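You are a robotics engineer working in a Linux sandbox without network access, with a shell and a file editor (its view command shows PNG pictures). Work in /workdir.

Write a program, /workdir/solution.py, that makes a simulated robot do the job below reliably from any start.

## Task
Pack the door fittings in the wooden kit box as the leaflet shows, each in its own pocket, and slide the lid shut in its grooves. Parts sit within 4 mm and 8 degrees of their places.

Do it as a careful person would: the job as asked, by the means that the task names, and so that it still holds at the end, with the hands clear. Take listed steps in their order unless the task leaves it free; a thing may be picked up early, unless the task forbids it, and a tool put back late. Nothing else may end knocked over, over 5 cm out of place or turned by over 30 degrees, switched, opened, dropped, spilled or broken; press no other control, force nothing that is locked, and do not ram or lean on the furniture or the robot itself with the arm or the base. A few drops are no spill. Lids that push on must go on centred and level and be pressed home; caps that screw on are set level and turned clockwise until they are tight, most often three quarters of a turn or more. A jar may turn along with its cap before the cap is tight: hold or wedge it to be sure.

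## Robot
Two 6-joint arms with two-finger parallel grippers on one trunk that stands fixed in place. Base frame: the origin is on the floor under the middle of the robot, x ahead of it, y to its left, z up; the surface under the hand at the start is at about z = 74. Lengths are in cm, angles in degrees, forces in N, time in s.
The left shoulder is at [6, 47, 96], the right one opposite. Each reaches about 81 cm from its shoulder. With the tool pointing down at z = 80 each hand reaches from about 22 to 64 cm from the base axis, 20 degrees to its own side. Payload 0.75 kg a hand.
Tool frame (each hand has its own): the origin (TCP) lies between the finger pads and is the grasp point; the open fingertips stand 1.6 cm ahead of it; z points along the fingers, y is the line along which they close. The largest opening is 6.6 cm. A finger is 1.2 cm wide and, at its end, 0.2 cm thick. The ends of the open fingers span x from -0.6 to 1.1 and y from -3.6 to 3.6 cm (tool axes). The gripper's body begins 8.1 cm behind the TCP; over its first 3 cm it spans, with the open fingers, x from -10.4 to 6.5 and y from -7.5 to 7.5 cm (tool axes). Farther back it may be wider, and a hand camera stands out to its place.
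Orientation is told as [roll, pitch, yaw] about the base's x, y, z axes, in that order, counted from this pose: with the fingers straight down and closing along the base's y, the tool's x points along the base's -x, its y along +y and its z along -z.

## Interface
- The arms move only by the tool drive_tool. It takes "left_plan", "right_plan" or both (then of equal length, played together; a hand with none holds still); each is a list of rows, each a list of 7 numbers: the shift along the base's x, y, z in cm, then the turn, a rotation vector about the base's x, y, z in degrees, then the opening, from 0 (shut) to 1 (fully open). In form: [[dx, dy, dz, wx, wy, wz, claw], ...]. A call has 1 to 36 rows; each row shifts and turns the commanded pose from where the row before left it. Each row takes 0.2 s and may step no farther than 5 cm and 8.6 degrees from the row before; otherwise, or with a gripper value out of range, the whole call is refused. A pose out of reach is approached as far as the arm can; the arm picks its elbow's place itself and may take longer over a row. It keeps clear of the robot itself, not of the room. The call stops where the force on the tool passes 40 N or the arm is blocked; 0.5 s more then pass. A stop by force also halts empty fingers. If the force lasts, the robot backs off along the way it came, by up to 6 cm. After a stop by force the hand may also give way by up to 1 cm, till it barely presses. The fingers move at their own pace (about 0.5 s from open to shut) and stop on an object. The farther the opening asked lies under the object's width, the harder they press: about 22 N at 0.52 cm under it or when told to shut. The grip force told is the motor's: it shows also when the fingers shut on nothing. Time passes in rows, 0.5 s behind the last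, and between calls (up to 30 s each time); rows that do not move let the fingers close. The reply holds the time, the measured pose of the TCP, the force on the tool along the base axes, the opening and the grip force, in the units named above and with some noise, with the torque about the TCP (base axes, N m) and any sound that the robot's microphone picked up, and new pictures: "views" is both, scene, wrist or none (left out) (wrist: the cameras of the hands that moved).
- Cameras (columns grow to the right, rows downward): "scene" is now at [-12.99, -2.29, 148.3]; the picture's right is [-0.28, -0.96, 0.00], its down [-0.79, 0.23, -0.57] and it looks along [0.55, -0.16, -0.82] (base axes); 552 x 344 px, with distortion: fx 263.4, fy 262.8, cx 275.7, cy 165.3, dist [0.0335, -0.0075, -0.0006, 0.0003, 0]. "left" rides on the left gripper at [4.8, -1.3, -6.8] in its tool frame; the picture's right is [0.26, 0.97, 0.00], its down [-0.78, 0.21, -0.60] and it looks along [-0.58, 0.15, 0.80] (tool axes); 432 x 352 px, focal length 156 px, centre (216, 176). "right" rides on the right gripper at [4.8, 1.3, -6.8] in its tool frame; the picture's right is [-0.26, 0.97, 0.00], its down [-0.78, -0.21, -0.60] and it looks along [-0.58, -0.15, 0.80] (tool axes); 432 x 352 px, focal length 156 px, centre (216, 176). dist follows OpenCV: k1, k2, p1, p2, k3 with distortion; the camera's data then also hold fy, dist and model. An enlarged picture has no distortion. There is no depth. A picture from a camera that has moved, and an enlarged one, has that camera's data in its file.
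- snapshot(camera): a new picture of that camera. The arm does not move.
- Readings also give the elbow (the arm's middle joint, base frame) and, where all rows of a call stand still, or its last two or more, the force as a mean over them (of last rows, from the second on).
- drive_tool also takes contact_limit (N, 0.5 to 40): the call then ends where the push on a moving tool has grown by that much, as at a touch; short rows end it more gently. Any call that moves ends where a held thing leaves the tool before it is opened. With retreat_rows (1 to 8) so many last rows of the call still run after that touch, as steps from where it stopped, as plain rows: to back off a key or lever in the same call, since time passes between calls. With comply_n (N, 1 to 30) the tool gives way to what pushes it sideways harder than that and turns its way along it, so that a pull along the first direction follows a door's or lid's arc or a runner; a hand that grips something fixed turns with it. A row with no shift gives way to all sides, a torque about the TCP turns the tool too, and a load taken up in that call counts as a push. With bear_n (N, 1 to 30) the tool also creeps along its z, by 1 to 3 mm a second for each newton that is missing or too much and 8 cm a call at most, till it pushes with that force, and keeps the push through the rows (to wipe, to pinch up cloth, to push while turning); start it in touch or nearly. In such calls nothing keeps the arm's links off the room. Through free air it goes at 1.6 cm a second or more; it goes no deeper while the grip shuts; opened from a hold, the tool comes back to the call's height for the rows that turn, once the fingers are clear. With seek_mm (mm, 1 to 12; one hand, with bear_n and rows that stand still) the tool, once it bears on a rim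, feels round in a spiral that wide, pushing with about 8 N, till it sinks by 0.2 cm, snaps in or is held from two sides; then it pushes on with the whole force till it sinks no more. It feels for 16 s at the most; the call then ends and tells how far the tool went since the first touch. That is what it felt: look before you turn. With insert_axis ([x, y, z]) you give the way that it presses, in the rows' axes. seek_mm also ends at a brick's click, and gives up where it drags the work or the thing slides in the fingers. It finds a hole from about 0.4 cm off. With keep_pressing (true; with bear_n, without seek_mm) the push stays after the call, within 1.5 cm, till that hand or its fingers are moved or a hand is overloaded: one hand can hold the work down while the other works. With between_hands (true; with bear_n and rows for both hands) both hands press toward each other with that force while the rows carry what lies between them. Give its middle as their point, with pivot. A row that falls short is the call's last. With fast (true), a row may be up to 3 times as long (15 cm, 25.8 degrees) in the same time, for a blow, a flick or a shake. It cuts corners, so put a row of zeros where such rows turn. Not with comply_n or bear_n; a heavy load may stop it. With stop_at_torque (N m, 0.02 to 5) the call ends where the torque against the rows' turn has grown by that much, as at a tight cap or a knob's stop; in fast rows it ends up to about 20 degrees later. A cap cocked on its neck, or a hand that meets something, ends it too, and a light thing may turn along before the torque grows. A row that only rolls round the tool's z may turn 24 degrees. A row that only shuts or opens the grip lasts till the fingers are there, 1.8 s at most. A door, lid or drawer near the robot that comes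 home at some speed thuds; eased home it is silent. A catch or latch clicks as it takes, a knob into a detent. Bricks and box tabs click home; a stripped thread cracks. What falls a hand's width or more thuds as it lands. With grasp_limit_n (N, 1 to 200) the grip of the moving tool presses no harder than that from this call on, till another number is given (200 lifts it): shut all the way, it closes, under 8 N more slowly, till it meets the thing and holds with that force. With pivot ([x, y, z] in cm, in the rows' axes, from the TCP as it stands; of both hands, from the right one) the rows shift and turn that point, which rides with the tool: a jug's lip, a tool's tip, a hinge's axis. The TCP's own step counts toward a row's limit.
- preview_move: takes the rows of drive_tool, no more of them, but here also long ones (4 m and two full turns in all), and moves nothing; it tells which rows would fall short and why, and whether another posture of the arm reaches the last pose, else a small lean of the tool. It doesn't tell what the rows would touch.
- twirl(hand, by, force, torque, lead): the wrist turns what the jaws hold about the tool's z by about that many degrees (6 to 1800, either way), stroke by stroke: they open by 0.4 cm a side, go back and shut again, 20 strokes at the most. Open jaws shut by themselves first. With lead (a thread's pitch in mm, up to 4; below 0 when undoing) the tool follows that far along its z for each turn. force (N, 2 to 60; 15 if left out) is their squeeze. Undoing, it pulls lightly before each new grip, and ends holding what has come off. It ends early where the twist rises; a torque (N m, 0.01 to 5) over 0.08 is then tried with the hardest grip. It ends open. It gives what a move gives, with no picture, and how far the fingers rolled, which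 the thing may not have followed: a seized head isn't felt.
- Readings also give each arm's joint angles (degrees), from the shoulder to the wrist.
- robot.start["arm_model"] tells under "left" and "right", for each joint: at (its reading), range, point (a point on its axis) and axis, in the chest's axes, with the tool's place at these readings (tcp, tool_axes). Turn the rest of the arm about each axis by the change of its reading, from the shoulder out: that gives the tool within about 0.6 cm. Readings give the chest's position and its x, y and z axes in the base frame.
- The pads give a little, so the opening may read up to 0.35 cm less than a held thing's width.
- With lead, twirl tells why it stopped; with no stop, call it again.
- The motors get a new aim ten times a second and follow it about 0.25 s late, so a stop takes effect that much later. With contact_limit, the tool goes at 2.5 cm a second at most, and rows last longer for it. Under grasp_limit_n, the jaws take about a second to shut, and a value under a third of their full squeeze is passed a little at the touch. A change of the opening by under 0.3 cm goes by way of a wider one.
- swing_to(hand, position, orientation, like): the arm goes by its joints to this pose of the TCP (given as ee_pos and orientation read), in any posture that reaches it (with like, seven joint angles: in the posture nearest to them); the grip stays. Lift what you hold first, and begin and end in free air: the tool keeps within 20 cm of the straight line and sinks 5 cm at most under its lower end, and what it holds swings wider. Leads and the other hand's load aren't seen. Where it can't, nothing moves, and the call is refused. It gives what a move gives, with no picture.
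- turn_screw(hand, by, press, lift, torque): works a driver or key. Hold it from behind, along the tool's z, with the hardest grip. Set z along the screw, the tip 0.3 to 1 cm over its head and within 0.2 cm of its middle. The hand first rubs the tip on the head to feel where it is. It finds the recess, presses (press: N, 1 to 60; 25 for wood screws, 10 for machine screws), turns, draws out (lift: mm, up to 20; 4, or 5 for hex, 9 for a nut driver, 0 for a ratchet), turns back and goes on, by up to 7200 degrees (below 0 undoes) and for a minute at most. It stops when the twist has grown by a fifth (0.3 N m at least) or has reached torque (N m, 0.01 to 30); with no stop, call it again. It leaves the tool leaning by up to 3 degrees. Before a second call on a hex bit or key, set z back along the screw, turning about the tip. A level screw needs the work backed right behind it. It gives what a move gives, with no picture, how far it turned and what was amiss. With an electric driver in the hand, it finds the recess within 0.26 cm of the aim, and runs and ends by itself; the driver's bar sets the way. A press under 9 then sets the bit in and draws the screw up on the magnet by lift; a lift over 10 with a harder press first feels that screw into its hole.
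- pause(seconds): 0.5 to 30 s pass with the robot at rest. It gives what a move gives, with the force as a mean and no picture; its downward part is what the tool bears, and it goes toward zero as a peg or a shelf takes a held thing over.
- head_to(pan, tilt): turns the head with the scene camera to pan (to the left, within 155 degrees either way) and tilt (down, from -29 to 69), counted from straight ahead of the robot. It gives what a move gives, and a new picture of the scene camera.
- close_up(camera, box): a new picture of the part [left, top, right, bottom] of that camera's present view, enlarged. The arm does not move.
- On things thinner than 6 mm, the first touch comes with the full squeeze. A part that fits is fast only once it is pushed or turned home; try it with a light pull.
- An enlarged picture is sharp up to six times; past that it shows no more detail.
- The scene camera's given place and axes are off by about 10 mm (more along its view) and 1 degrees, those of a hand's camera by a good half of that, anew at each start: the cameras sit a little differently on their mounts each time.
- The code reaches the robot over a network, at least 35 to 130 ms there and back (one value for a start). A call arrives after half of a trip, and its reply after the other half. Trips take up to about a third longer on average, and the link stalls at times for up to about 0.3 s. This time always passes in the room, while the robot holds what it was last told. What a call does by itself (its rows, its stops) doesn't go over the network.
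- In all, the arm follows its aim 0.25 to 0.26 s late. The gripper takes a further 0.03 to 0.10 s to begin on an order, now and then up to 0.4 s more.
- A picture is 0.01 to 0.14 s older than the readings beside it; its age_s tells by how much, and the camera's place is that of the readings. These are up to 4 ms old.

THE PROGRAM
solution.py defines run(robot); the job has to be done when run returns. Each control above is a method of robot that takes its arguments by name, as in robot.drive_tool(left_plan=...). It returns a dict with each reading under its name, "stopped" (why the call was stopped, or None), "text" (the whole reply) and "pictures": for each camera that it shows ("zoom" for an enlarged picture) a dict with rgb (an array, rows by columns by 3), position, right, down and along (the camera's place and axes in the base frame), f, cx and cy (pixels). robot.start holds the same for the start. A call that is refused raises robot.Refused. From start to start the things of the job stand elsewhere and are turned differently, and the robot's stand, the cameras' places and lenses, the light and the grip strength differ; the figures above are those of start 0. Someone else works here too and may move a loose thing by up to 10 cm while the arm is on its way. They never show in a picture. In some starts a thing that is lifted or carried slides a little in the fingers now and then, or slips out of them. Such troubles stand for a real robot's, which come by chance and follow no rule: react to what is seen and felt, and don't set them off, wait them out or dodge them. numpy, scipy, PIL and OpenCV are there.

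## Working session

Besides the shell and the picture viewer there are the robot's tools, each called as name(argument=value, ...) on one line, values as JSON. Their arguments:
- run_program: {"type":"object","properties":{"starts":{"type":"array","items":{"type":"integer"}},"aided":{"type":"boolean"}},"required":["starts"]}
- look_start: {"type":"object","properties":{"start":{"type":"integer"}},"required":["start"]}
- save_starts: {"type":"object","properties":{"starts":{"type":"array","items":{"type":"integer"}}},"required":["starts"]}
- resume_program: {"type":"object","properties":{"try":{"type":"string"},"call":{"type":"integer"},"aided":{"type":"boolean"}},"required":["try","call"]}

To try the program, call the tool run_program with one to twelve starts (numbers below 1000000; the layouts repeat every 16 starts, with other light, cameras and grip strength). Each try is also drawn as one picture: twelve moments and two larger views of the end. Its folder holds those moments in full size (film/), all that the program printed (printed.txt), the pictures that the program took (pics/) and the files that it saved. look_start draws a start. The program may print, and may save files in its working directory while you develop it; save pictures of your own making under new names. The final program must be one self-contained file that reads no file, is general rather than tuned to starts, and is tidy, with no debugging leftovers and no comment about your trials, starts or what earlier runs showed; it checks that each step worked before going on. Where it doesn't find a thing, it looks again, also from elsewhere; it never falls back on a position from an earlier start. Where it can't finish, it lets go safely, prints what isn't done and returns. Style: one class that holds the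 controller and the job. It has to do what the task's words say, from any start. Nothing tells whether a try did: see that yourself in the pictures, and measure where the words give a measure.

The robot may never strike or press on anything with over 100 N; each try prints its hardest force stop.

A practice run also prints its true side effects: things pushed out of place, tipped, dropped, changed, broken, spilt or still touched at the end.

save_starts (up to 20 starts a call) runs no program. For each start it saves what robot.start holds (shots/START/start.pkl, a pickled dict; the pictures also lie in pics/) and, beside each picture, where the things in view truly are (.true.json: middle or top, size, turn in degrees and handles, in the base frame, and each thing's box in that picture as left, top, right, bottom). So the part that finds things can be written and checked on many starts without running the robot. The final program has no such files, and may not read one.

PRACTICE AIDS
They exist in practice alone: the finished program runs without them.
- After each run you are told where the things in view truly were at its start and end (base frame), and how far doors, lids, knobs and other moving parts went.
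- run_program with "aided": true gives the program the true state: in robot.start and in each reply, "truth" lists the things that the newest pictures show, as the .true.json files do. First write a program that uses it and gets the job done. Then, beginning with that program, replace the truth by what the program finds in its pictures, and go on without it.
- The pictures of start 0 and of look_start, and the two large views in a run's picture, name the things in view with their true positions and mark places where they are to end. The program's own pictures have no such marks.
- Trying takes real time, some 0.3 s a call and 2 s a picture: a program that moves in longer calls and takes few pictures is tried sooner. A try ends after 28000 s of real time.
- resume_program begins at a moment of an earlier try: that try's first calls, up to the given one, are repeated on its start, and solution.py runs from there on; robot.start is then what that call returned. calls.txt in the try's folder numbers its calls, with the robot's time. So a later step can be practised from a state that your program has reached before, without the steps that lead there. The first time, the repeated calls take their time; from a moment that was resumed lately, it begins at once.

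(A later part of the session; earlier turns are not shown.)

```bash
cd /workdir; cat src/b_shapes.py src/c_things.py
```

```text
# ---------------------------------------------------------------- shapes of the things

# Brightness and warmth (red less blue) of upper faces, the table being (1, 0).
LOOKS = {'table': (1.0, 0.0), 'wood': (1.25, 0.72), 'foam': (0.88, -0.08), 'black': (0.3, 0.0),
         'white': (1.75, 0.15), 'yellow': (0.95, 1.3), 'red': (0.5, 0.65), 'metal': (1.5, 0.0),
         'walnut': (0.6, 0.35), 'finger': (0.15, 0.02), 'hole': (0.04, 0.0), 'unknown': (np.nan, np.nan)}
SIDE_SHADE = 0.45


class Solid:
    """A convex piece of one material."""

    def __init__(self, corners, look):
        hull = ConvexHull(corners)
        self.corners = corners[hull.vertices]
        self.planes = np.unique(hull.equations.round(6), axis=0)
        self.look = np.array(LOOKS[look])
        self.middle = (corners.min(0) + corners.max(0)) / 2
        self.radius = norm(corners - self.middle).max()
        self.segments = []
        for face, near in enumerate(hull.neighbors):
            for k, other in enumerate(near):
                if other > face and hull.equations[face, :3] @ hull.equations[other, :3] < 0.9995:
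                    self.segments.append(corners[np.delete(hull.simplices[face], k)])

    def cast(self, origin, rays, up):
        """Distance to the solid along each ray, and its look there."""
        depth, look = np.full(len(rays), np.inf), np.zeros((len(rays), 2))
        to_middle = self.middle - origin
        near = np.flatnonzero(to_middle @ to_middle - (rays @ to_middle) ** 2 < self.radius ** 2)
        if len(near):
            slope = rays[near] @ self.planes[:, :3].T
            slope[np.abs(slope) < 1e-9] = 1e-9
            reach = -(self.planes[:, :3] @ origin + self.planes[:, 3]) / slope
            entry = np.where(slope < 0, reach, -np.inf)
            first, last = entry.max(1), np.where(slope > 0, reach, np.inf).min(1)
            depth[near] = np.where((first < last) & (last > 0), np.maximum(first, 0), np.inf)
            facing = np.clip(self.planes[entry.argmax(1), :3] @ up, 0, 1)
            look[near] = np.outer(SIDE_SHADE + (1 - SIDE_SHADE) * facing, self.look)
        return depth, look

    def tops(self, pose, spots):
        """The height of the solid's upper face over each spot of the table, or zero."""
        normals = self.planes[:, :3] @ pose[:3, :3].T
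        rises = np.where(np.abs(normals[:, 2]) < 1e-4, 1e-4, normals[:, 2])
        levels = (normals @ pose[:3, 3] - self.planes[:, 3] - spots @ normals[:, :2].T) / rises
        upper, lower = levels[:, rises > 0].min(1), levels[:, rises < 0].max(1)
        return np.where(upper >= lower, upper, 0)

    def holds(self, points, margin):
        return (points @ self.planes[:, :3].T + self.planes[:, 3]).max(-1) < -margin


class Foam:
    """The insert of the box: a slab with pockets, each an outline and the height of its floor."""
    CELL = 0.015

    def __init__(self, half_x, half_y, top, bottom, pockets):
        self.half, self.top, self.bottom = np.array([half_x, half_y]), top, bottom
        self.corners = block(-half_x, half_x, -half_y, half_y, bottom, top)
        self.floors = np.full((int(2 * half_y / self.CELL), int(2 * half_x / self.CELL)), top, np.float32)
        self.segments = []
        for outline, floor in sorted(pockets, key=lambda pocket: -pocket[1]):
            cells = np.round(((outline + self.half) / self.CELL - 0.5) * 16).astype(np.int32)
            cv2.fillPoly(self.floors, [cells], floor, shift=4)
        for outline, z in [(o, z) for o, floor in pockets for z in (top, floor)] + [
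                (rectangle(-half_x, half_x, -half_y, half_y), top)]:
            ring = np.c_[outline, np.full(len(outline), z)]
            self.segments += list(zip(ring, np.roll(ring, -1, 0)))

    def floor_at(self, points):
        cells = ((points[..., :2] + self.half) / self.CELL).astype(int)
        rows, columns = self.floors.shape
        return self.floors[np.clip(cells[..., 1], 0, rows - 1), np.clip(cells[..., 0], 0, columns - 1)]

    def tops(self, pose, spots):
        own = (spots - pose[:2, 3]) @ pose[:2, :2]
        return np.where((np.abs(own) < self.half).all(1), pose[2, 3] + self.floor_at(own), 0)

    def cast(self, origin, rays, up):
        fall = np.maximum(-rays[:, 2], 1e-6)
        entry = (origin[2] - self.top) / fall
        over = (np.abs(origin[:2] + rays[:, :2] * entry[:, None]) < self.half).all(1)
        depth, look = np.where(over, entry, np.inf), np.tile(LOOKS['foam'], (len(rays), 1))
        sunk = np.flatnonzero(over)
        sunk = sunk[self.floor_at(origin + rays[sunk] * entry[sunk, None]) < self.top - 0.01]
        if len(sunk):
            heights = np.linspace(self.top, self.bottom - 0.01, 41)
            reach = (origin[2] - heights) / fall[sunk, None]
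            floors = self.floor_at(origin + rays[sunk, None] * reach[..., None])
            step, each = np.maximum((heights < floors).argmax(1), 1), np.arange(len(sunk))
            wall = floors[each, step] > floors[each, step - 1] + 0.01
            depth[sunk] = reach[each, step]
            look[sunk] *= np.where(wall, 0.35, 0.9)[:, None]
            look[sunk[~wall & (floors[each, step] < self.bottom + 0.01)]] = 0.85 * np.array(LOOKS['wood'])
        return depth, look


class Shape:
    """A rigid thing made of pieces, with points along its edges to be matched in pictures.

    The edges of bare pieces are not matched. A shiny thing may look lighter or darker than its ground.
    """

    def __init__(self, pieces, spacing, bare=(), shiny=False):
        self.pieces, self.shiny = list(pieces) + list(bare), shiny
        self.points, self.ways = dotted([s for piece in pieces for s in piece.segments], spacing)
        self.corners = np.vstack([piece.corners for piece in pieces])


def cast(scene, origin, rays):
    """What rays from one point meet first in a scene, a list of (shape, pose)."""
    depth, look = np.full(len(rays), np.inf), np.tile(LOOKS['table'], (len(rays), 1))
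    for shape, pose in scene:
        own_origin, own_rays = carry(inv(pose), origin), rays @ pose[:3, :3]
        for piece in shape.pieces:
            reach, seen = piece.cast(own_origin, own_rays, pose[2, :3])
            nearer = reach < depth
            depth[nearer], look[nearer] = reach[nearer], seen[nearer]
    return depth, look


BOX_TOP, LEDGE, FOAM_TOP, FLOOR = 6.86, 5.57, 2.0, 0.67
LID_HOME = 17.9
SPACER_SPOTS = [(-11.2 + 4.6 * i, 5.5) for i in range(4)]
DISC_SPOTS = [(1.2, -5.3), (6.3, -5.3)]
SCREW_SPOTS = [-11.8 + 2.8 * i for i in range(4)]
PINCH = np.array([0.35, 0.0, 1.35])
SLACK = 0.6


def box_shape():
    """The box about the middle of its base: x along it, y towards its back wall."""
    pockets = [(circle(x, y, 1.36), FLOOR) for x, y in SPACER_SPOTS]
    pockets += [(circle(x, y, 1.76), 1.26) for x, y in DISC_SPOTS]
    pockets += [(circle(10.0, 5.3, 1.61), FLOOR), (rectangle(10.04, 12.56, -7.46, -2.94), FLOOR),
                (rectangle(-13.6, -1.63, -4.58, -1.83), 0.88)]
    stop = np.array([[-1.86, -1.26], [1.86, -1.26], [1.86, -0.78], [2.88, -0.78],
                     [2.88, 0.78], [1.86, 0.78], [1.86, 1.26], [-1.86, 1.26]])
    pockets += [(stop + [2.2, 0.2], FLOOR), (stop * [-1, 1] + [10.4, 0.2], FLOOR)]
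    for x in SCREW_SPOTS:
        pockets += [(rectangle(x - 0.515, x + 0.515, -1.83, 0.38), 1.54),
                    (rectangle(x - 0.515, x + 0.515, -6.74, -4.58), 1.54),
                    (rectangle(x - 0.88, x + 0.88, -7.54, -6.74), 1.1)]
    walls = [block(-14, 14, 8.5, 9.4, 0, BOX_TOP), block(-14, 14, -9.4, -8.5, 0, LEDGE)]
    for side in (1, -1):
        walls += [block(14 * side, 15 * side, -9.4, 9.4, 0, LEDGE),
                  block(14.55 * side, 15 * side, -9.4, 9.4, LEDGE, BOX_TOP),
                  block(14 * side, 14.55 * side, -6.6, 9.4, LEDGE, BOX_TOP)]
    return Shape([Solid(wall, 'wood') for wall in walls] + [Foam(14, 8.5, FOAM_TOP, FLOOR, pockets)], 0.3)


def lid_shape():
    corner = np.array([[14.45, 8.42], [13.97, 8.9]])
    board = np.vstack([corner, corner[::-1] * [-1, 1], -corner, -corner[::-1] * [-1, 1]])
    return Shape([Solid(prism(board, 0, 0.6), 'wood'), Solid(block(-4.9, 4.9, -0.8, 0.8, 0.6, 2.4), 'walnut')], 0.3)


def rack_shape():
    bars = [(-4.85, -1.2, 2.0), (-1.2, 1.8, 0.6), (1.8, 4.8, 2.0)]
    return Shape([Solid(block(-7.3, 7.3, y0, y1, 0, top), 'wood') for y0, y1, top in bars], 0.25)


def screw_shape():
    pieces = [turned([(-3.8, 0.82), (-3.22, 0.82)], 6), turned([(-3.22, 0.445), (-0.5, 0.445)], 12, 15),
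              turned([(-0.5, 0.4), (3.08, 0.4), (3.8, 0.03)], 12, 15)]
    return Shape([Solid(piece[:, [0, 2, 1]], 'black') for piece in pieces], 0.15)


def guide_shape():
    pieces = [Solid(block(-1.2, 1.2, -2.2, 2.2, -1.7, -1.3), 'metal'),
              Solid(block(-0.24, 0.24, -2.19, 2.19, -1.3, 1.7), 'metal')]
    holes = [Solid(prism(circle(0.78 * side, 1.2 * side, 0.225, 16), -1.7, -1.295), 'hole') for side in (1, -1)]
    return Shape(pieces + holes, 0.15, shiny=True)


def disc_shape():
    return Shape([Solid(turned([(-0.9, 1.6), (-0.78, 1.705), (0.78, 1.705), (0.9, 1.61)], 32), 'white'),
                  Solid(turned([(-0.905, 0.296), (0.905, 0.296)], 12), 'black')], 0.15)


def stop_shape():
    body = [bevelled(-2.3, 1.29, y0, y1, -1.8, top, 0.065)
            for y0, y1, top in ((-1.2, 1.2, -0.18), (-1.2, -0.37, 1.8), (0.37, 1.2, 1.8))]
    bumper = turned([(1.29, 0.705), (2.0, 0.705), (2.3, 0.51)], 16)[:, [2, 0, 1]] - 0.9 * UP
    return Shape([Solid(piece, 'black') for piece in body] + [Solid(bumper, 'red')], 0.15)


def wax_shape():
    return Shape([Solid(turned([(-2.3, 1.4), (-2.14, 1.55), (0.5, 1.55), (1.0, 1.05)], 32), 'yellow'),
                  Solid(turned([(1.0, 1.052), (2.21, 1.052), (2.3, 0.96)], 24), 'black')], 0.15)


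def spacer_shape():
    return Shape([Solid(turned([(-1.9, 1.19), (-1.79, 1.303), (1.79, 1.303), (1.9, 1.19)], 24), 'black'),
                  Solid(turned([(-1.905, 0.548), (1.905, 0.548)], 16), 'hole')], 0.15)


def finger_section(z):
    """The corners of a finger's cut at a place along the tool; y counts outward from the gap."""
    x0, x1, outer = (np.interp(z, (-8, -5, -2, 1.49), values) for values in (
        (-3.0, -2.54, -1.43, -0.14), (2.7, 2.14, 1.51, 0.84), (3.0, 2.96, 1.76, 0.18)))
    return np.c_[rectangle(x0, x1, 0.104 * (1.5 - z), outer), np.full(4, z)]


def fingers_shape(opening):
    ring = circle(1.43, -5.14, 1.4, 12)
    knuckle = np.vstack([np.c_[ring[:, 0], np.full(12, y), ring[:, 1]] for y in (0.6, 2.7)] + [finger_section(-8)])
    blades = [np.vstack([finger_section(z) for z in ends]) for ends in ((1.49, -2), (-2, -5))]

    def pair(corners, look):
        return [Solid((corners + [0, opening / 2, 0]) * [1, side, 1], look) for side in (1, -1)]

    return Shape(pair(blades[0], 'finger') + pair(blades[1], 'finger'), 0.12, bare=pair(knuckle, 'unknown'))


def hand_points():
    """Points on the shut hand's lower skin, and the way that each goes for a centimetre of opening."""
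    cuts = [finger_section(z) for z in (1.49, 1.0, 0.4, -0.3, -1.1, -2, -3, -4, -5, -6.4)]
    finger = np.vstack(cuts + [(cut[2:3] + cut[3:]) / 2 for cut in cuts])
    body = []
    for x0, x1, half, z in ((-3.8, 3.8, 8.0, -7.5), (4.0, 7.0, 2.8, -6.2), (-10.9, -4.5, 2.8, -7.5),
                            (-10.9, 4.5, 2.8, -12.5), (-3.8, 3.8, 8.0, -11.5)):
        rim = np.c_[rectangle(x0, x1, -half, half), np.full(4, z)]
        body += [rim, dotted(zip(rim, np.roll(rim, 1, 0)), 1.0 if z > -10 else 3.0)[0]]
    points = np.vstack([finger, finger * [1, -1, 1]] + body)
    ways = np.zeros_like(points)
    ways[:2 * len(finger), 1] = np.repeat([0.5, -0.5], len(finger))
    return points, ways


HAND_POINTS, HAND_WAYS = hand_points()
HAND_BULK = Shape([Solid(block(*sizes), 'unknown') for sizes in (
    (-4, 4, -8, 8, -13, -7), (-11.5, 7.5, -3.5, 3.5, -14, -5), (-4.5, 4.5, -4.5, 4.5, -24, -13))], 9.0)
FOREARM_BULK = Shape([Solid(block(-32, 3, -4, 4, -4, 4), 'unknown')], 9.0)
PLATFORM = Shape([Solid(block(-10, 17.2, -61.5, 61.5, 77.3, 83.5), 'unknown')], 9.0)


def hand_at(openings):
    return HAND_POINTS + np.multiply.outer(openings, HAND_WAYS)


class Kind:
    """A sort of thing: its shape, how it may be gripped, how it can lie, and the turns that leave it as it was.

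    A pinch is a point, the line along which the fingers close there, the width, and a cost.
    The first rest is the usual one.
    """

    def __init__(self, name, shape, pinches=(), rests=((0, 0, 0),), turns=((0, 0, 0),), axis=None):
        self.name, self.shape, self.axis = name, shape, axis
        self.turns = np.array([frame(axes=rot(turn)) for turn in turns])
        if axis == 2:
            self.turns = np.array([flat(0, 0, 0, yaw) @ turn for turn in self.turns for yaw in range(0, 360, 15)])
        self.rests = [frame(-UP * (shape.corners @ rot(rest)[2]).min(), rot(rest)) for rest in rests]
        self.radius = norm(shape.corners[:, :2]).max()
        self.small = self.radius < 5
        grips = [(self.grip(point, line * side, swing), width, cost)
                 for point, line, width, cost in pinches for side in ((1,) if axis == 2 else (1, -1))
                 for swing in (range(-180, 180, 10) if len(rests) > 1 else range(-60, 61, 10))]
        if axis == 1:
            grips = [(shifted(grip, -grip[:3, 2] * sunk), width, cost + 4 * sunk) for grip, width, cost in grips
                     if (sunk := self.sunk(grip, width)) < 0.5]
        grips = [grip for grip in grips if not self.fouls(*grip[:2])]
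        self.grips, self.widths, self.costs = (np.array([grip[k] for grip in grips]) for k in range(3))

    @staticmethod
    def grip(point, line, swing):
        """The tool's pose in the thing's frame when it pinches a point."""
        along = rot(line * swing) @ unit(line * line[2] - UP)
        axes = np.c_[np.cross(line, along), line, along]
        return frame(point - axes @ PINCH, axes)

    def sunk(self, grip, width):
        """How far a grip must draw back for the fingertips just to touch the table."""
        tool = self.rests[0] @ grip
        return max((carry(tool, hand_at(width + SLACK))[:, 2].min() + 0.17) / tool[2, 2], 0)

    def fouls(self, grip, width):
        points = carry(grip, hand_at(width + 0.2))
        return any(piece.holds(points, 0.03).any() for piece in self.shape.pieces if isinstance(piece, Solid))

    def yaws(self, pose, step):
        """The turns about the upright, a step apart, that make the thing look different from its present pose."""
        if self.axis == 2:
            return range(0, 1 if abs(pose[2, 2]) > 0.98 else 180 if len(self.turns) > 24 else 360, step)
        return range(0, 360 // len(self.turns) if pose[2, 2] > 0.98 else 360, step)

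    def levelled(self, pose):
        """The same pose, spun about the thing's own round axis till its x lies level."""
        if self.axis is None or abs(pose[2, self.axis]) > 0.98:
            return pose
        axis = pose[:3, self.axis]
        x = unit(np.cross(axis, UP))
        return frame(pose[:3, 3], np.c_[x, axis, np.cross(x, axis)] if self.axis == 1 else
                     np.c_[x, np.cross(axis, x), axis])


X, Y = np.eye(3)[:2]
HALF_TURN = ((0, 0, 0), (0, 0, 180))
FLIP = ((0, 0, 0), (180, 0, 0))
ON_SIDE = ((0, 0, 0), (90, 0, 0))
BOX = Kind('box', box_shape(), [((x, y, z - 1.5), Y, 0.9, abs(x)) for x in (-1.5, 0, 1.5)
                                for y, z in ((-8.95, LEDGE), (8.95, BOX_TOP))])
LID = Kind('lid', lid_shape(), [((0, 0, 1.2), Y, 1.6, 0)], turns=HALF_TURN)
RACK = Kind('screw rest', rack_shape())
SCREW = Kind('coach screw', screw_shape(), axis=1, rests=((-2.2, 0, 0),), pinches=[
    (rot((0, roll, 0)) @ (0, y, -0.25), rot((0, roll, 0)) @ X, 0.85, 0.8 * abs(y - 0.4))
    for y in (-2.1, -1.2, -0.3, 0.4, 1.3, 2.2) for roll in (-35, -28, -20, -10, 0, 10, 20, 28, 35)])
GUIDE = Kind('floor guide', guide_shape(), turns=HALF_TURN, rests=((0, 0, 0), (0, 107, 0)),
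             pinches=[((0, 0, 0.5), X, 0.5, 0), ((0, 0, 1.0), X, 0.5, 0.5), ((0, 0, 0.6), Y, 4.4, 2.0)])
DISC = Kind('anti-jump disc', disc_shape(), [((0, 0, 0.3), X, 3.4, 0)], ON_SIDE, FLIP, axis=2)
STOP = Kind('track stop', stop_shape(), rests=((0, 0, 0), (90, 0, 0), (-90, 0, 0), (0, -90, 0), (180, 0, 0)),
            pinches=[((-0.5, 0, 0.2), Y, 2.4, 0), ((-0.5, 0.75, 0.8), X, 3.6, 2.0), ((-0.5, -0.75, 0.8), X, 3.6, 2.0)])
WAX = Kind('wax pot', wax_shape(), [((0, 0, -0.2), X, 3.1, 0), ((0, 0, 1.55), X, 2.14, 1.0)],
           ON_SIDE + ((180, 0, 0),), axis=2)
SPACER = Kind('wall spacer', spacer_shape(), [((0, 0, 0.2), X, 2.6, 0), ((0, 0, 0.9), X, 2.6, 0.5)],
              ON_SIDE, FLIP, axis=2)

# The seats of the parts in the box, in the order of the leaflet.
SEATS = ([(SCREW, flat(x, -3.64, 2.0, 0)) for x in SCREW_SPOTS]
         + [(GUIDE, flat(11.3, -5.2, 2.35, 0))] + [(DISC, flat(x, y, 2.13, 0)) for x, y in DISC_SPOTS]
         + [(STOP, flat(2.7, 0.2, 2.45, 0)), (STOP, flat(9.9, 0.2, 2.45, 180))]
         + [(WAX, flat(10.0, 5.3, 2.95, 0))] + [(SPACER, flat(x, y, 2.55, 0)) for x, y in SPACER_SPOTS])
LARGE, SMALL = (LID, BOX, RACK), (WAX, DISC, STOP, SPACER, SCREW, GUIDE)


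class Thing:
    """A thing on the table. A packed part has a seat, its pose in the box."""

    def __init__(self, kind, pose):
        self.kind, self.pose, self.seat = kind, pose, None

    @property
    def place(self):
        return self.pose[:3, 3]

    @property
    def corners(self):
        return carry(self.pose, self.kind.shape.corners)
```

```bash
cd /workdir; cat src/d_vision.py src/e_arm.py
```

```text
# ---------------------------------------------------------------- pictures

def told_pose(picture):
    left, _, right = np.linalg.svd(np.array([picture[k] for k in ('right', 'down', 'along')], float).T)
    return frame(picture['position'], left @ right)


class View:
    """A picture and its camera, whose pose has the picture's right, down and along as axes."""

    def __init__(self, picture, pose=None):
        self.picture, self.pose = picture, told_pose(picture) if pose is None else pose
        self.focal = np.array([picture['f'], picture.get('fy', picture['f'])], float)
        self.centre = np.array([picture['cx'], picture['cy']], float)
        self.dist = picture.get('dist')
        self.rgb = np.asarray(picture['rgb'], np.float32)
        self.size = np.array(self.rgb.shape[1::-1])
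        red, _, blue = self.rgb.transpose(2, 0, 1)
        light = self.rgb.mean(2)
        grey = (light > np.percentile(light, 40)) & (np.abs(red - blue) < 0.3 * light)
        balance = np.median(red[grey] / blue[grey]) if grey.sum() > 500 else 1.08
        self.channels = np.dstack([light, red - balance * blue]).astype(np.float32)

    def around(self, points, margin=25):
        """The part of the view that shows some points."""
        pixels, part = self.project(points), copy.copy(self)
        low = np.clip(pixels.min(0) - margin, 0, self.size - 8).astype(int)
        high = np.clip(pixels.max(0) + margin, low + 8, self.size).astype(int)
        part.rgb, part.channels = (image[low[1]:high[1], low[0]:high[0]] for image in (self.rgb, self.channels))
        part.centre, part.size = self.centre - low, high - low
        return part

    def project(self, points):
        local = carry(inv(self.pose), points)
        xy = local[..., :2] / np.maximum(local[..., 2:], 0.05)
        if self.dist is not None:
            square = np.minimum((xy ** 2).sum(-1, keepdims=True), 4)
            xy = xy * (1 + self.dist[0] * square + self.dist[1] * square ** 2)
        return xy * self.focal + self.centre

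    def rays(self, pixels):
        xy = seen = (np.asarray(pixels, float) - self.centre) / self.focal
        for _ in range(0 if self.dist is None else 4):
            square = (xy ** 2).sum(-1, keepdims=True)
            xy = seen / (1 + self.dist[0] * square + self.dist[1] * square ** 2)
        return unit(np.concatenate([xy, np.ones_like(xy[..., :1])], -1) @ self.pose[:3, :3].T)

    def on_plane(self, pixels, z):
        rays = self.rays(pixels)
        return self.pose[:3, 3] + rays * ((z - self.pose[2, 3]) / np.minimum(rays[..., 2:], -0.01))

    def inside(self, pixels, margin=0.0):
        return ((pixels > margin) & (pixels < self.size - margin)).all(-1)

    def sample(self, pixels, image=None):
        image = self.channels if image is None else image
        places = (np.asarray(pixels) - 0.5).astype(np.float32)
        return cv2.remap(image, places[..., 0], places[..., 1], cv2.INTER_LINEAR, borderMode=cv2.BORDER_REPLICATE)

    def slopes(self, blur):
        """Changes of both channels to the right and downward, against the brightness nearby."""
        soft = cv2.GaussianBlur(self.channels, (0, 0), blur)
        size = 2 * int(1.5 * blur + 1) + 1
        scale = (cv2.dilate(soft[..., 0], np.ones((size, size))) + 6)[..., None] / (2.5 * blur + 1)
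        return np.dstack([np.gradient(soft, axis=1) / scale, np.gradient(soft, axis=0) / scale])


class Outline:
    """The edge points of a shape that should show in a view, and the contrast across each."""

    def __init__(self, view, shape, pose, others, most=900):
        self.view, self.shiny = view, shape.shiny
        origin = view.pose[:3, 3]
        points, ways = carry(pose, shape.points), shape.ways @ pose[:3, :3].T
        pixels = view.project(points)
        along = view.project(points + 0.01 * ways) - pixels
        ahead = (points - origin) @ view.pose[:3, 2]
        keep = np.flatnonzero(view.inside(pixels, 3) & (ahead > 1.5)
                              & (norm(along) * ahead > 0.003 * view.focal[0]))
        pixels, across = pixels[keep], unit(along[keep]) @ np.array([[0, 1], [-1, 0]])
        probe = np.maximum(1.4, 0.06 * view.focal[0] / ahead[keep, None]) * across
        rays = view.rays(np.vstack([pixels + k * probe for k in (-1, 1, 0, -0.35, 0.35)]))
        depth, look = cast([(shape, pose)] + list(others), origin, rays)
        before, after, _, just_before, just_after = look.reshape(5, -1, 2)
        scale = np.maximum(before[:, :1], after[:, :1]) + 0.08
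        contrast, sharp = (after - before) / scale, (just_after - just_before) / scale
        shown = depth.reshape(5, -1)[2] > norm(points[keep] - origin) - 0.12
        with np.errstate(invalid='ignore'):
            plain = (norm(contrast) > 0.24) & (norm(after - before) > 0.2)
            good = np.flatnonzero(shown & plain & (norm(sharp - contrast) < 0.5 * norm(contrast)))
        if len(good) > most:
            good = good[np.linspace(0, len(good) - 1, most).astype(int)]
        self.index = keep[good]
        self.points, self.across, self.contrast = shape.points[self.index], across[good], contrast[good]

    def motion(self, pose):
        """The pixels of the points, and how they move with each of the six parts of a nudge."""
        pixels = self.view.project(carry(pose, self.points))
        moved = [self.view.project(carry(nudged(pose, 0.01 * step), self.points)) for step in np.eye(6)]
        return pixels, (np.stack(moved, -1) - pixels[..., None]) / 0.01

    def agreement(self, change):
        """How well changes of the two channels, one row for each point, match the contrast expected."""
        if self.shiny:
            return np.abs(change[..., 0]) / 0.25
        way = unit(self.contrast)[:, None]
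        along = (change * way).sum(-1)
        aside = np.abs(change[..., 0] * way[..., 1] - change[..., 1] * way[..., 0])
        return (along - 0.4 * aside) / np.minimum(norm(self.contrast), 0.6)[:, None]

    def scores(self, pose, steps, slopes):
        """How well each of many nudges of the pose lays the points on edges of the picture."""
        pixels, motion = self.motion(pose)
        seen = self.view.sample(pixels[:, None] + (motion @ steps.T).transpose(0, 2, 1), slopes)
        change = seen[..., :2] * self.across[:, None, :1] + seen[..., 2:] * self.across[:, None, 1:]
        return np.clip(self.agreement(change), -0.2, 0.7).sum(0)

    def search(self, pixels, reach):
        """For each point, the way across to the best edge within reach pixels, and its strength."""
        offsets = np.arange(-2 * np.ceil(reach) - 3, 2 * np.ceil(reach) + 4) / 2
        line = pixels[:, None] + offsets[:, None] * self.across[:, None]
        side = 0.8 * self.across[:, None, ::-1] * [1, -1]
        profile = (self.view.sample(line) + self.view.sample(line + side) + self.view.sample(line - side)) / 3
        change = (profile[:, 4:] - profile[:, :-4]) / (profile[..., 0].max(1) + 6)[:, None, None]
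        match = self.agreement(change)
        if self.shiny:
            match -= 1.5 * np.median(match)
        before, middle, after = match[:, :-2], match[:, 1:-1], match[:, 2:]
        offsets = offsets[3:-3]
        merit = np.sqrt(np.clip(middle, 0, 1)) * np.exp(-0.6 * (offsets / reach) ** 2)
        merit[(middle < before) | (middle < after)] = 0
        each, best = np.arange(len(pixels)), merit.argmax(1)
        before, middle, after = before[each, best], middle[each, best], after[each, best]
        fine = np.clip(0.25 * (after - before) / np.maximum(2 * middle - before - after, 1e-6), -0.25, 0.25)
        return offsets[best] + fine, np.where(merit[each, best] > 0, np.clip(middle, 0, 1), 0)


class Fit:
    """The pose of a shape that best lays its edges on those in the views.

    spread holds the standard deviations of the guess, as a nudge, or a matrix whose columns are
    independent nudges. Afterwards share is the part of the expected edge points that were found,
    and information the inverse covariance that the pictures alone give.
    """

    def __init__(self, views, shape, guess, spread, others=(), start=None, sweep=True):
        self.views, self.shape, self.others, self.guess = views, shape, others, guess
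        self.spread = np.diag(spread) if np.ndim(spread) == 1 else spread
        self.pose = guess if start is None else start
        self.share, self.found, self.information = 0.0, 0, np.zeros((6, 6))
        if sweep:
            self.sweep()
        self.refine()

    def outlines(self, most):
        outlines = [Outline(view, self.shape, self.pose, self.others, most) for view in self.views]
        return [outline for outline in outlines if len(outline.points) > 3]

    def sweep(self):
        """Draws poses about the guess, in rounds that narrow, and keeps the best."""
        random = np.random.default_rng(0)
        centres, width = np.zeros((1, 6)), 1.2
        outlines = self.outlines(220)
        if not outlines:
            return
        motions = [outline.motion(self.pose)[1] @ self.spread for outline in outlines]
        travel = [np.sqrt((motion ** 2).sum((1, 2)).mean()) for motion in motions]
        stiffness = sum(np.einsum('nij,nik->jk', m, m) / len(m) / t ** 2 for m, t in zip(motions, travel))
        strengths, ways = np.linalg.eigh(stiffness / len(motions))
        for _ in range(7):
            sizes = np.minimum(width / np.sqrt(np.maximum(strengths / strengths[-1], 1e-6)), 1.1)
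            draws = centres[np.arange(1200) % len(centres)] + (random.normal(size=(1200, 6)) * sizes) @ ways.T
            draws[:len(centres)] = centres
            blurs = [np.clip(0.25 * width * t, 1.0, 6.0) for t in travel]
            merit = sum(o.scores(self.pose, draws @ self.spread.T, o.view.slopes(blur))
                        for o, blur in zip(outlines, blurs))
            merit -= 0.002 * sum(len(o.points) for o in outlines) * (draws ** 2).sum(1)
            centres = draws[np.argsort(-merit)[:10]]
            if width * max(travel) < 2.5:
                break
            width *= 0.45
        self.pose = nudged(self.pose, self.spread @ centres[0])

    def refine(self):
        prior = np.linalg.inv(self.spread @ self.spread.T + 1e-10 * np.eye(6))
        for round_, reach in enumerate((6, 4, 4, 3, 3, 2, 2)):
            if round_ % 3 == 0:
                outlines = self.outlines(900)
            if not outlines:
                self.share, self.found = 0.0, 0
                return
            rows, offsets, strengths = [], [], []
            for outline in outlines:
                pixels, motion = outline.motion(self.pose)
                offset, strength = outline.search(pixels, reach)
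                rows.append(np.einsum('ni,nij->nj', outline.across, motion))
                offsets.append(offset)
                strengths.append(strength)
            rows, offsets, strengths = np.vstack(rows), np.concatenate(offsets), np.concatenate(strengths)
            trust = np.clip((strengths - 0.12) / 0.3, 0, 1)
            step = np.zeros(6)
            for _ in range(4):
                miss = offsets - rows @ step
                weights = trust / (1 + (miss / (0.3 * reach)) ** 2) ** 2
                self.information = (rows.T * weights) @ rows
                step = np.linalg.solve(self.information + prior,
                                       (rows.T * weights) @ offsets + prior @ gap(self.guess, self.pose))
            self.pose = nudged(self.pose, step)
        found = (np.abs(miss) < 1.2) & (strengths > 0.2)
        self.found, self.share = int(found.sum()), found.mean()

    def redness(self, piece):
        """Above zero if the views are red where a piece of the shape should show, and below zero if they are not."""
        points, total = carry(self.pose, 0.6 * piece.corners + 0.4 * piece.middle), 0.0
        for view in self.views:
            origin, pixels = view.pose[:3, 3], view.project(points)
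            _, look = cast([(self.shape, self.pose)] + list(self.others), origin, unit(points - origin))
            red, green, blue = view.sample(pixels[None], view.rgb)[0].T
            shown = view.inside(pixels) & (look[:, 1] > look[:, 0])
            total += np.mean(shown * ((red + blue - 2 * green) / (red + green + blue + 10) - 0.1))
        return total


# ---------------------------------------------------------------- arms

STILL = np.array([0.025, 0.05, 0.07, 0.1, 0.08, 0.15])


def spins(axis, angles):
    """Turns about one of the three axes, for an array of angles."""
    cos, sin = np.cos(np.radians(angles)), np.sin(np.radians(angles))
    i, j = (axis + 1) % 3, (axis + 2) % 3
    turns = np.zeros(np.shape(angles) + (3, 3))
    turns[..., axis, axis] = 1
    turns[..., i, i], turns[..., i, j], turns[..., j, i], turns[..., j, j] = cos, -sin, sin, cos
    return turns


class Arm:
    """The geometry of an arm, its state, and what has been learned of its errors.

    Its joints are the bearing, the rise of the upper arm, the bend of the elbow, and the roll,
    bend and roll of the wrist. The true joints are the read ones plus offsets. A joint moves only
    when its aim leads it by sag plus or minus play, which is how the friction shows.
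    """
    TOOL = np.array([[0.0, 0, 1], [0, 1, 0], [-1, 0, 0]])
    DOWN = np.diag([-1.0, 1, -1])

    def __init__(self, side, start):
        model = start['arm_model'][side]
        points = np.array(model['point'])
        self.side, self.sign = side, 1 if side == 'left' else -1
        self.shoulder = points[1] + start['chest position']
        self.upper, self.fore = norm(points[3] - points[1]), norm(points[5] - points[3])
        self.hand = norm(model['tcp'] - points[5])
        self.offsets = np.zeros(6)
        self.read(start)
        self.lowest_rise = self.joints[1] - (model['range'][1][1] - model['at'][1])
        self.aim, self.claw = self.joints + self.sag(self.joints), 1.0
        self.load, self.held, self.width = None, None, None
        self.told_mount = inv(self.pose) @ told_pose(start['pictures'][side])
        self.mount = self.told_mount

    def read(self, reply):
        axes = Rotation.from_euler('xyz', reply[self.side + '_orientation'], degrees=True).as_matrix()
        self.joints = self.inverse(frame(reply[self.side + '_ee_pos'], axes @ self.DOWN))
        self.opening, self.force = reply[self.side + '_opening'], np.array(reply[self.side + '_wrist_force'])

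    @property
    def pose(self):
        return self.forward(self.joints + self.offsets)

    @property
    def camera(self):
        return self.pose @ self.mount

    def skin(self, tool):
        """Points on the hand and on what it holds, with the tool at a pose."""
        load = [] if self.load is None else [carry(self.held, self.load.kind.shape.corners)]
        return carry(tool, np.vstack([hand_at(self.opening)] + load))

    def shapes(self):
        """Rough shapes and poses of the fingers, the hand and the forearm, to tell what they hide."""
        bearing, rise, elbow = (self.joints + self.offsets)[:3]
        fore = frame(carry(self.pose, -self.hand * UP), spins(2, bearing) @ spins(1, elbow - rise))
        return [(fingers_shape(self.opening), self.pose), (HAND_BULK, self.pose), (FOREARM_BULK, fore)]

    def forward(self, joints):
        bearing, rise, elbow, roll, bend, spin = np.moveaxis(joints, -1, 0)
        upper, fore = spins(2, bearing) @ spins(1, -rise), spins(2, bearing) @ spins(1, elbow - rise)
        hand = fore @ spins(0, roll) @ spins(1, bend) @ spins(0, spin)
        poses = np.tile(np.eye(4), np.shape(bearing) + (1, 1))
        poses[..., :3, :3] = hand @ self.TOOL
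        poses[..., :3, 3] = (self.shoulder + self.upper * upper[..., 0] + self.fore * fore[..., 0]
                             + self.hand * hand[..., 0])
        return poses

    def inverse(self, poses):
        """The joints for tool poses; a pose out of reach gives a straight elbow."""
        wrist = poses[..., :3, 3] - self.hand * poses[..., :3, 2] - self.shoulder
        bearing = np.degrees(np.arctan2(wrist[..., 1], wrist[..., 0]))
        elbow = np.arccos(np.clip((norm(wrist) ** 2 - self.upper ** 2 - self.fore ** 2)
                                  / (2 * self.upper * self.fore), -1, 1))
        rise = np.degrees(np.arctan2(wrist[..., 2], norm(wrist[..., :2]))
                          + np.arctan2(self.fore * np.sin(elbow), self.upper + self.fore * np.cos(elbow)))
        fore = spins(2, bearing) @ spins(1, np.degrees(elbow) - rise)
        hand = np.swapaxes(fore, -1, -2) @ poses[..., :3, :3] @ self.TOOL.T
        rest = np.degrees([elbow, np.arctan2(hand[..., 1, 0], -hand[..., 2, 0]),
                           np.arccos(np.clip(hand[..., 0, 0], -1, 1)),
                           np.arctan2(hand[..., 0, 1], hand[..., 0, 2])])
        return np.stack([bearing, rise, *rest], -1)

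    def strain(self, poses):
        """Zero for poses well within reach, one at the border of what may be asked, more beyond."""
        _, rise, elbow, roll, bend, spin = np.moveaxis(self.inverse(poses), -1, 0)
        return np.max([0 * rise, (45 - elbow) / 23, (elbow - 135) / 15, (self.lowest_rise + 7.3 - rise) / 6,
                       (np.abs(roll) - 50) / 50, (35 - bend) / 23, (bend - 108) / 12,
                       (np.abs(spin) - 140) / 25], axis=0)

    def raised(self, pose, height):
        """The pose lifted to at least a height, and drawn in as far as the reach asks."""
        pose = shifted(pose, UP * max(height - pose[2, 3], 0))
        wrist = pose[:3, 3] - self.hand * pose[:3, 2] - self.shoulder
        reach = np.sqrt((0.982 * (self.upper + self.fore)) ** 2 - wrist[2] ** 2)
        return shifted(pose, unit(wrist * [1, 1, 0]) * min(reach - norm(wrist[:2]), 0))

    @staticmethod
    def sag(joints):
        upper, fore = np.cos(np.radians([joints[1], joints[1] - joints[2]]))
        return np.array([0, 1.1 * upper + 0.45 * fore, -0.45 * fore, 0, 0, 0])

    @staticmethod
    def play(joints):
        return np.array([0.11, 0.85 + 0.35 * np.cos(np.radians(joints[1])), 0.42, 0.16, 0.18, 0.15])

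    def reckon_aim(self, ways):
        """Infers the aim, which drifts, from where the free joints rest after being pushed the given ways."""
        middle, play = self.joints + self.sag(self.joints), self.play(self.joints)
        self.aim = np.where(ways, middle + ways * play, np.clip(self.aim, middle - play, middle + play))


def tool_axes(yaw, lean=0.0):
    """The tool pointing down, turned by yaw; a lean above zero tips the hand towards its camera."""
    return rot((0, 0, yaw)) @ rot((0, -lean, 0)) @ Arm.DOWN


class Calibration:
    """Finds the joint offsets and camera mounts of both arms from their sights of things on the table."""
    PRIOR = np.array([1.2, 1.2, 1.2, 2.0, 2.0, 2.0, 0.6, 0.6, 0.6, 0.7, 0.7, 0.7])
    NOISE = np.array([0.03, 0.03, 0.04, 0.12, 0.12, 0.12])
    FINGER_NOISE = np.array([0.05, 0.04, 0.07, 0.35, 0.35, 0.15])

    def __init__(self, arms):
        self.arms = arms
        self.errors = np.zeros((len(arms), 12))
        self.marks, self.sights, self.mount_sights = [], [], []

    def mark(self, pose):
        """Starts a landmark, a thing that stays where it is for a while."""
        self.marks.append([pose[0, 3], pose[1, 3], yaw_of(pose)])
        return len(self.marks) - 1

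    def place(self, mark):
        x, y, yaw = self.marks[mark]
        return flat(x, y, TABLE_Z, yaw)

    def add(self, arm, mark, fit):
        doubt = 4 * np.linalg.inv(fit.information + 1e-3 * np.eye(6))
        lever = np.eye(6)
        lever[:3, 3:] = np.radians(np.cross(np.eye(3), arm.pose[:3, 3] - fit.pose[:3, 3])).T
        doubt = lever @ doubt @ lever.T + np.diag(self.NOISE ** 2)
        self.sights.append((self.arms.index(arm), mark, arm.joints, inv(fit.pose) @ arm.camera,
                            np.linalg.inv(np.linalg.cholesky(doubt))))

    def add_fingers(self, arm, fit):
        self.mount_sights.append((arm, inv(fit.pose) @ arm.camera, np.diag(1 / self.FINGER_NOISE)))

    def misses(self, values):
        errors, marks = values[:self.errors.size].reshape(self.errors.shape), values[self.errors.size:].reshape(-1, 3)
        which, mark, joints, cameras, weights = (np.array(column) for column in zip(*self.sights))
        places = np.array([flat(x, y, TABLE_Z, yaw) for x, y, yaw in marks])
        misses = [(errors / self.PRIOR).ravel(), (marks - self.marks).ravel() / 20]
        for index, arm in enumerate(self.arms):
            mount, own = nudged(arm.told_mount, errors[index, 6:]), which == index
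            misses += [weight @ gap(seen, mount) for other, seen, weight in self.mount_sights if other is arm]
            if own.any():
                seen = places[mark[own]] @ cameras[own] @ inv(mount)
                reckoned = arm.forward(joints[own] + errors[index, :6])
                turn = Rotation.from_matrix(seen[:, :3, :3] @ reckoned[:, :3, :3].transpose(0, 2, 1))
                steps = np.c_[seen[:, :3, 3] - reckoned[:, :3, 3], np.degrees(turn.as_rotvec())]
                misses.append(np.einsum('nij,nj->ni', weights[own], steps).ravel())
        return np.concatenate(misses)

    def solve(self):
        start = np.r_[self.errors.ravel(), np.ravel(self.marks)]
        rough = least_squares(self.misses, start, loss='soft_l1', f_scale=2.5, max_nfev=15)
        self.errors = rough.x[:self.errors.size].reshape(self.errors.shape)
        self.marks = rough.x[self.errors.size:].reshape(-1, 3).tolist()
        for arm, errors in zip(self.arms, self.errors):
            arm.offsets, arm.mount = errors[:6], nudged(arm.told_mount, errors[6:])
```

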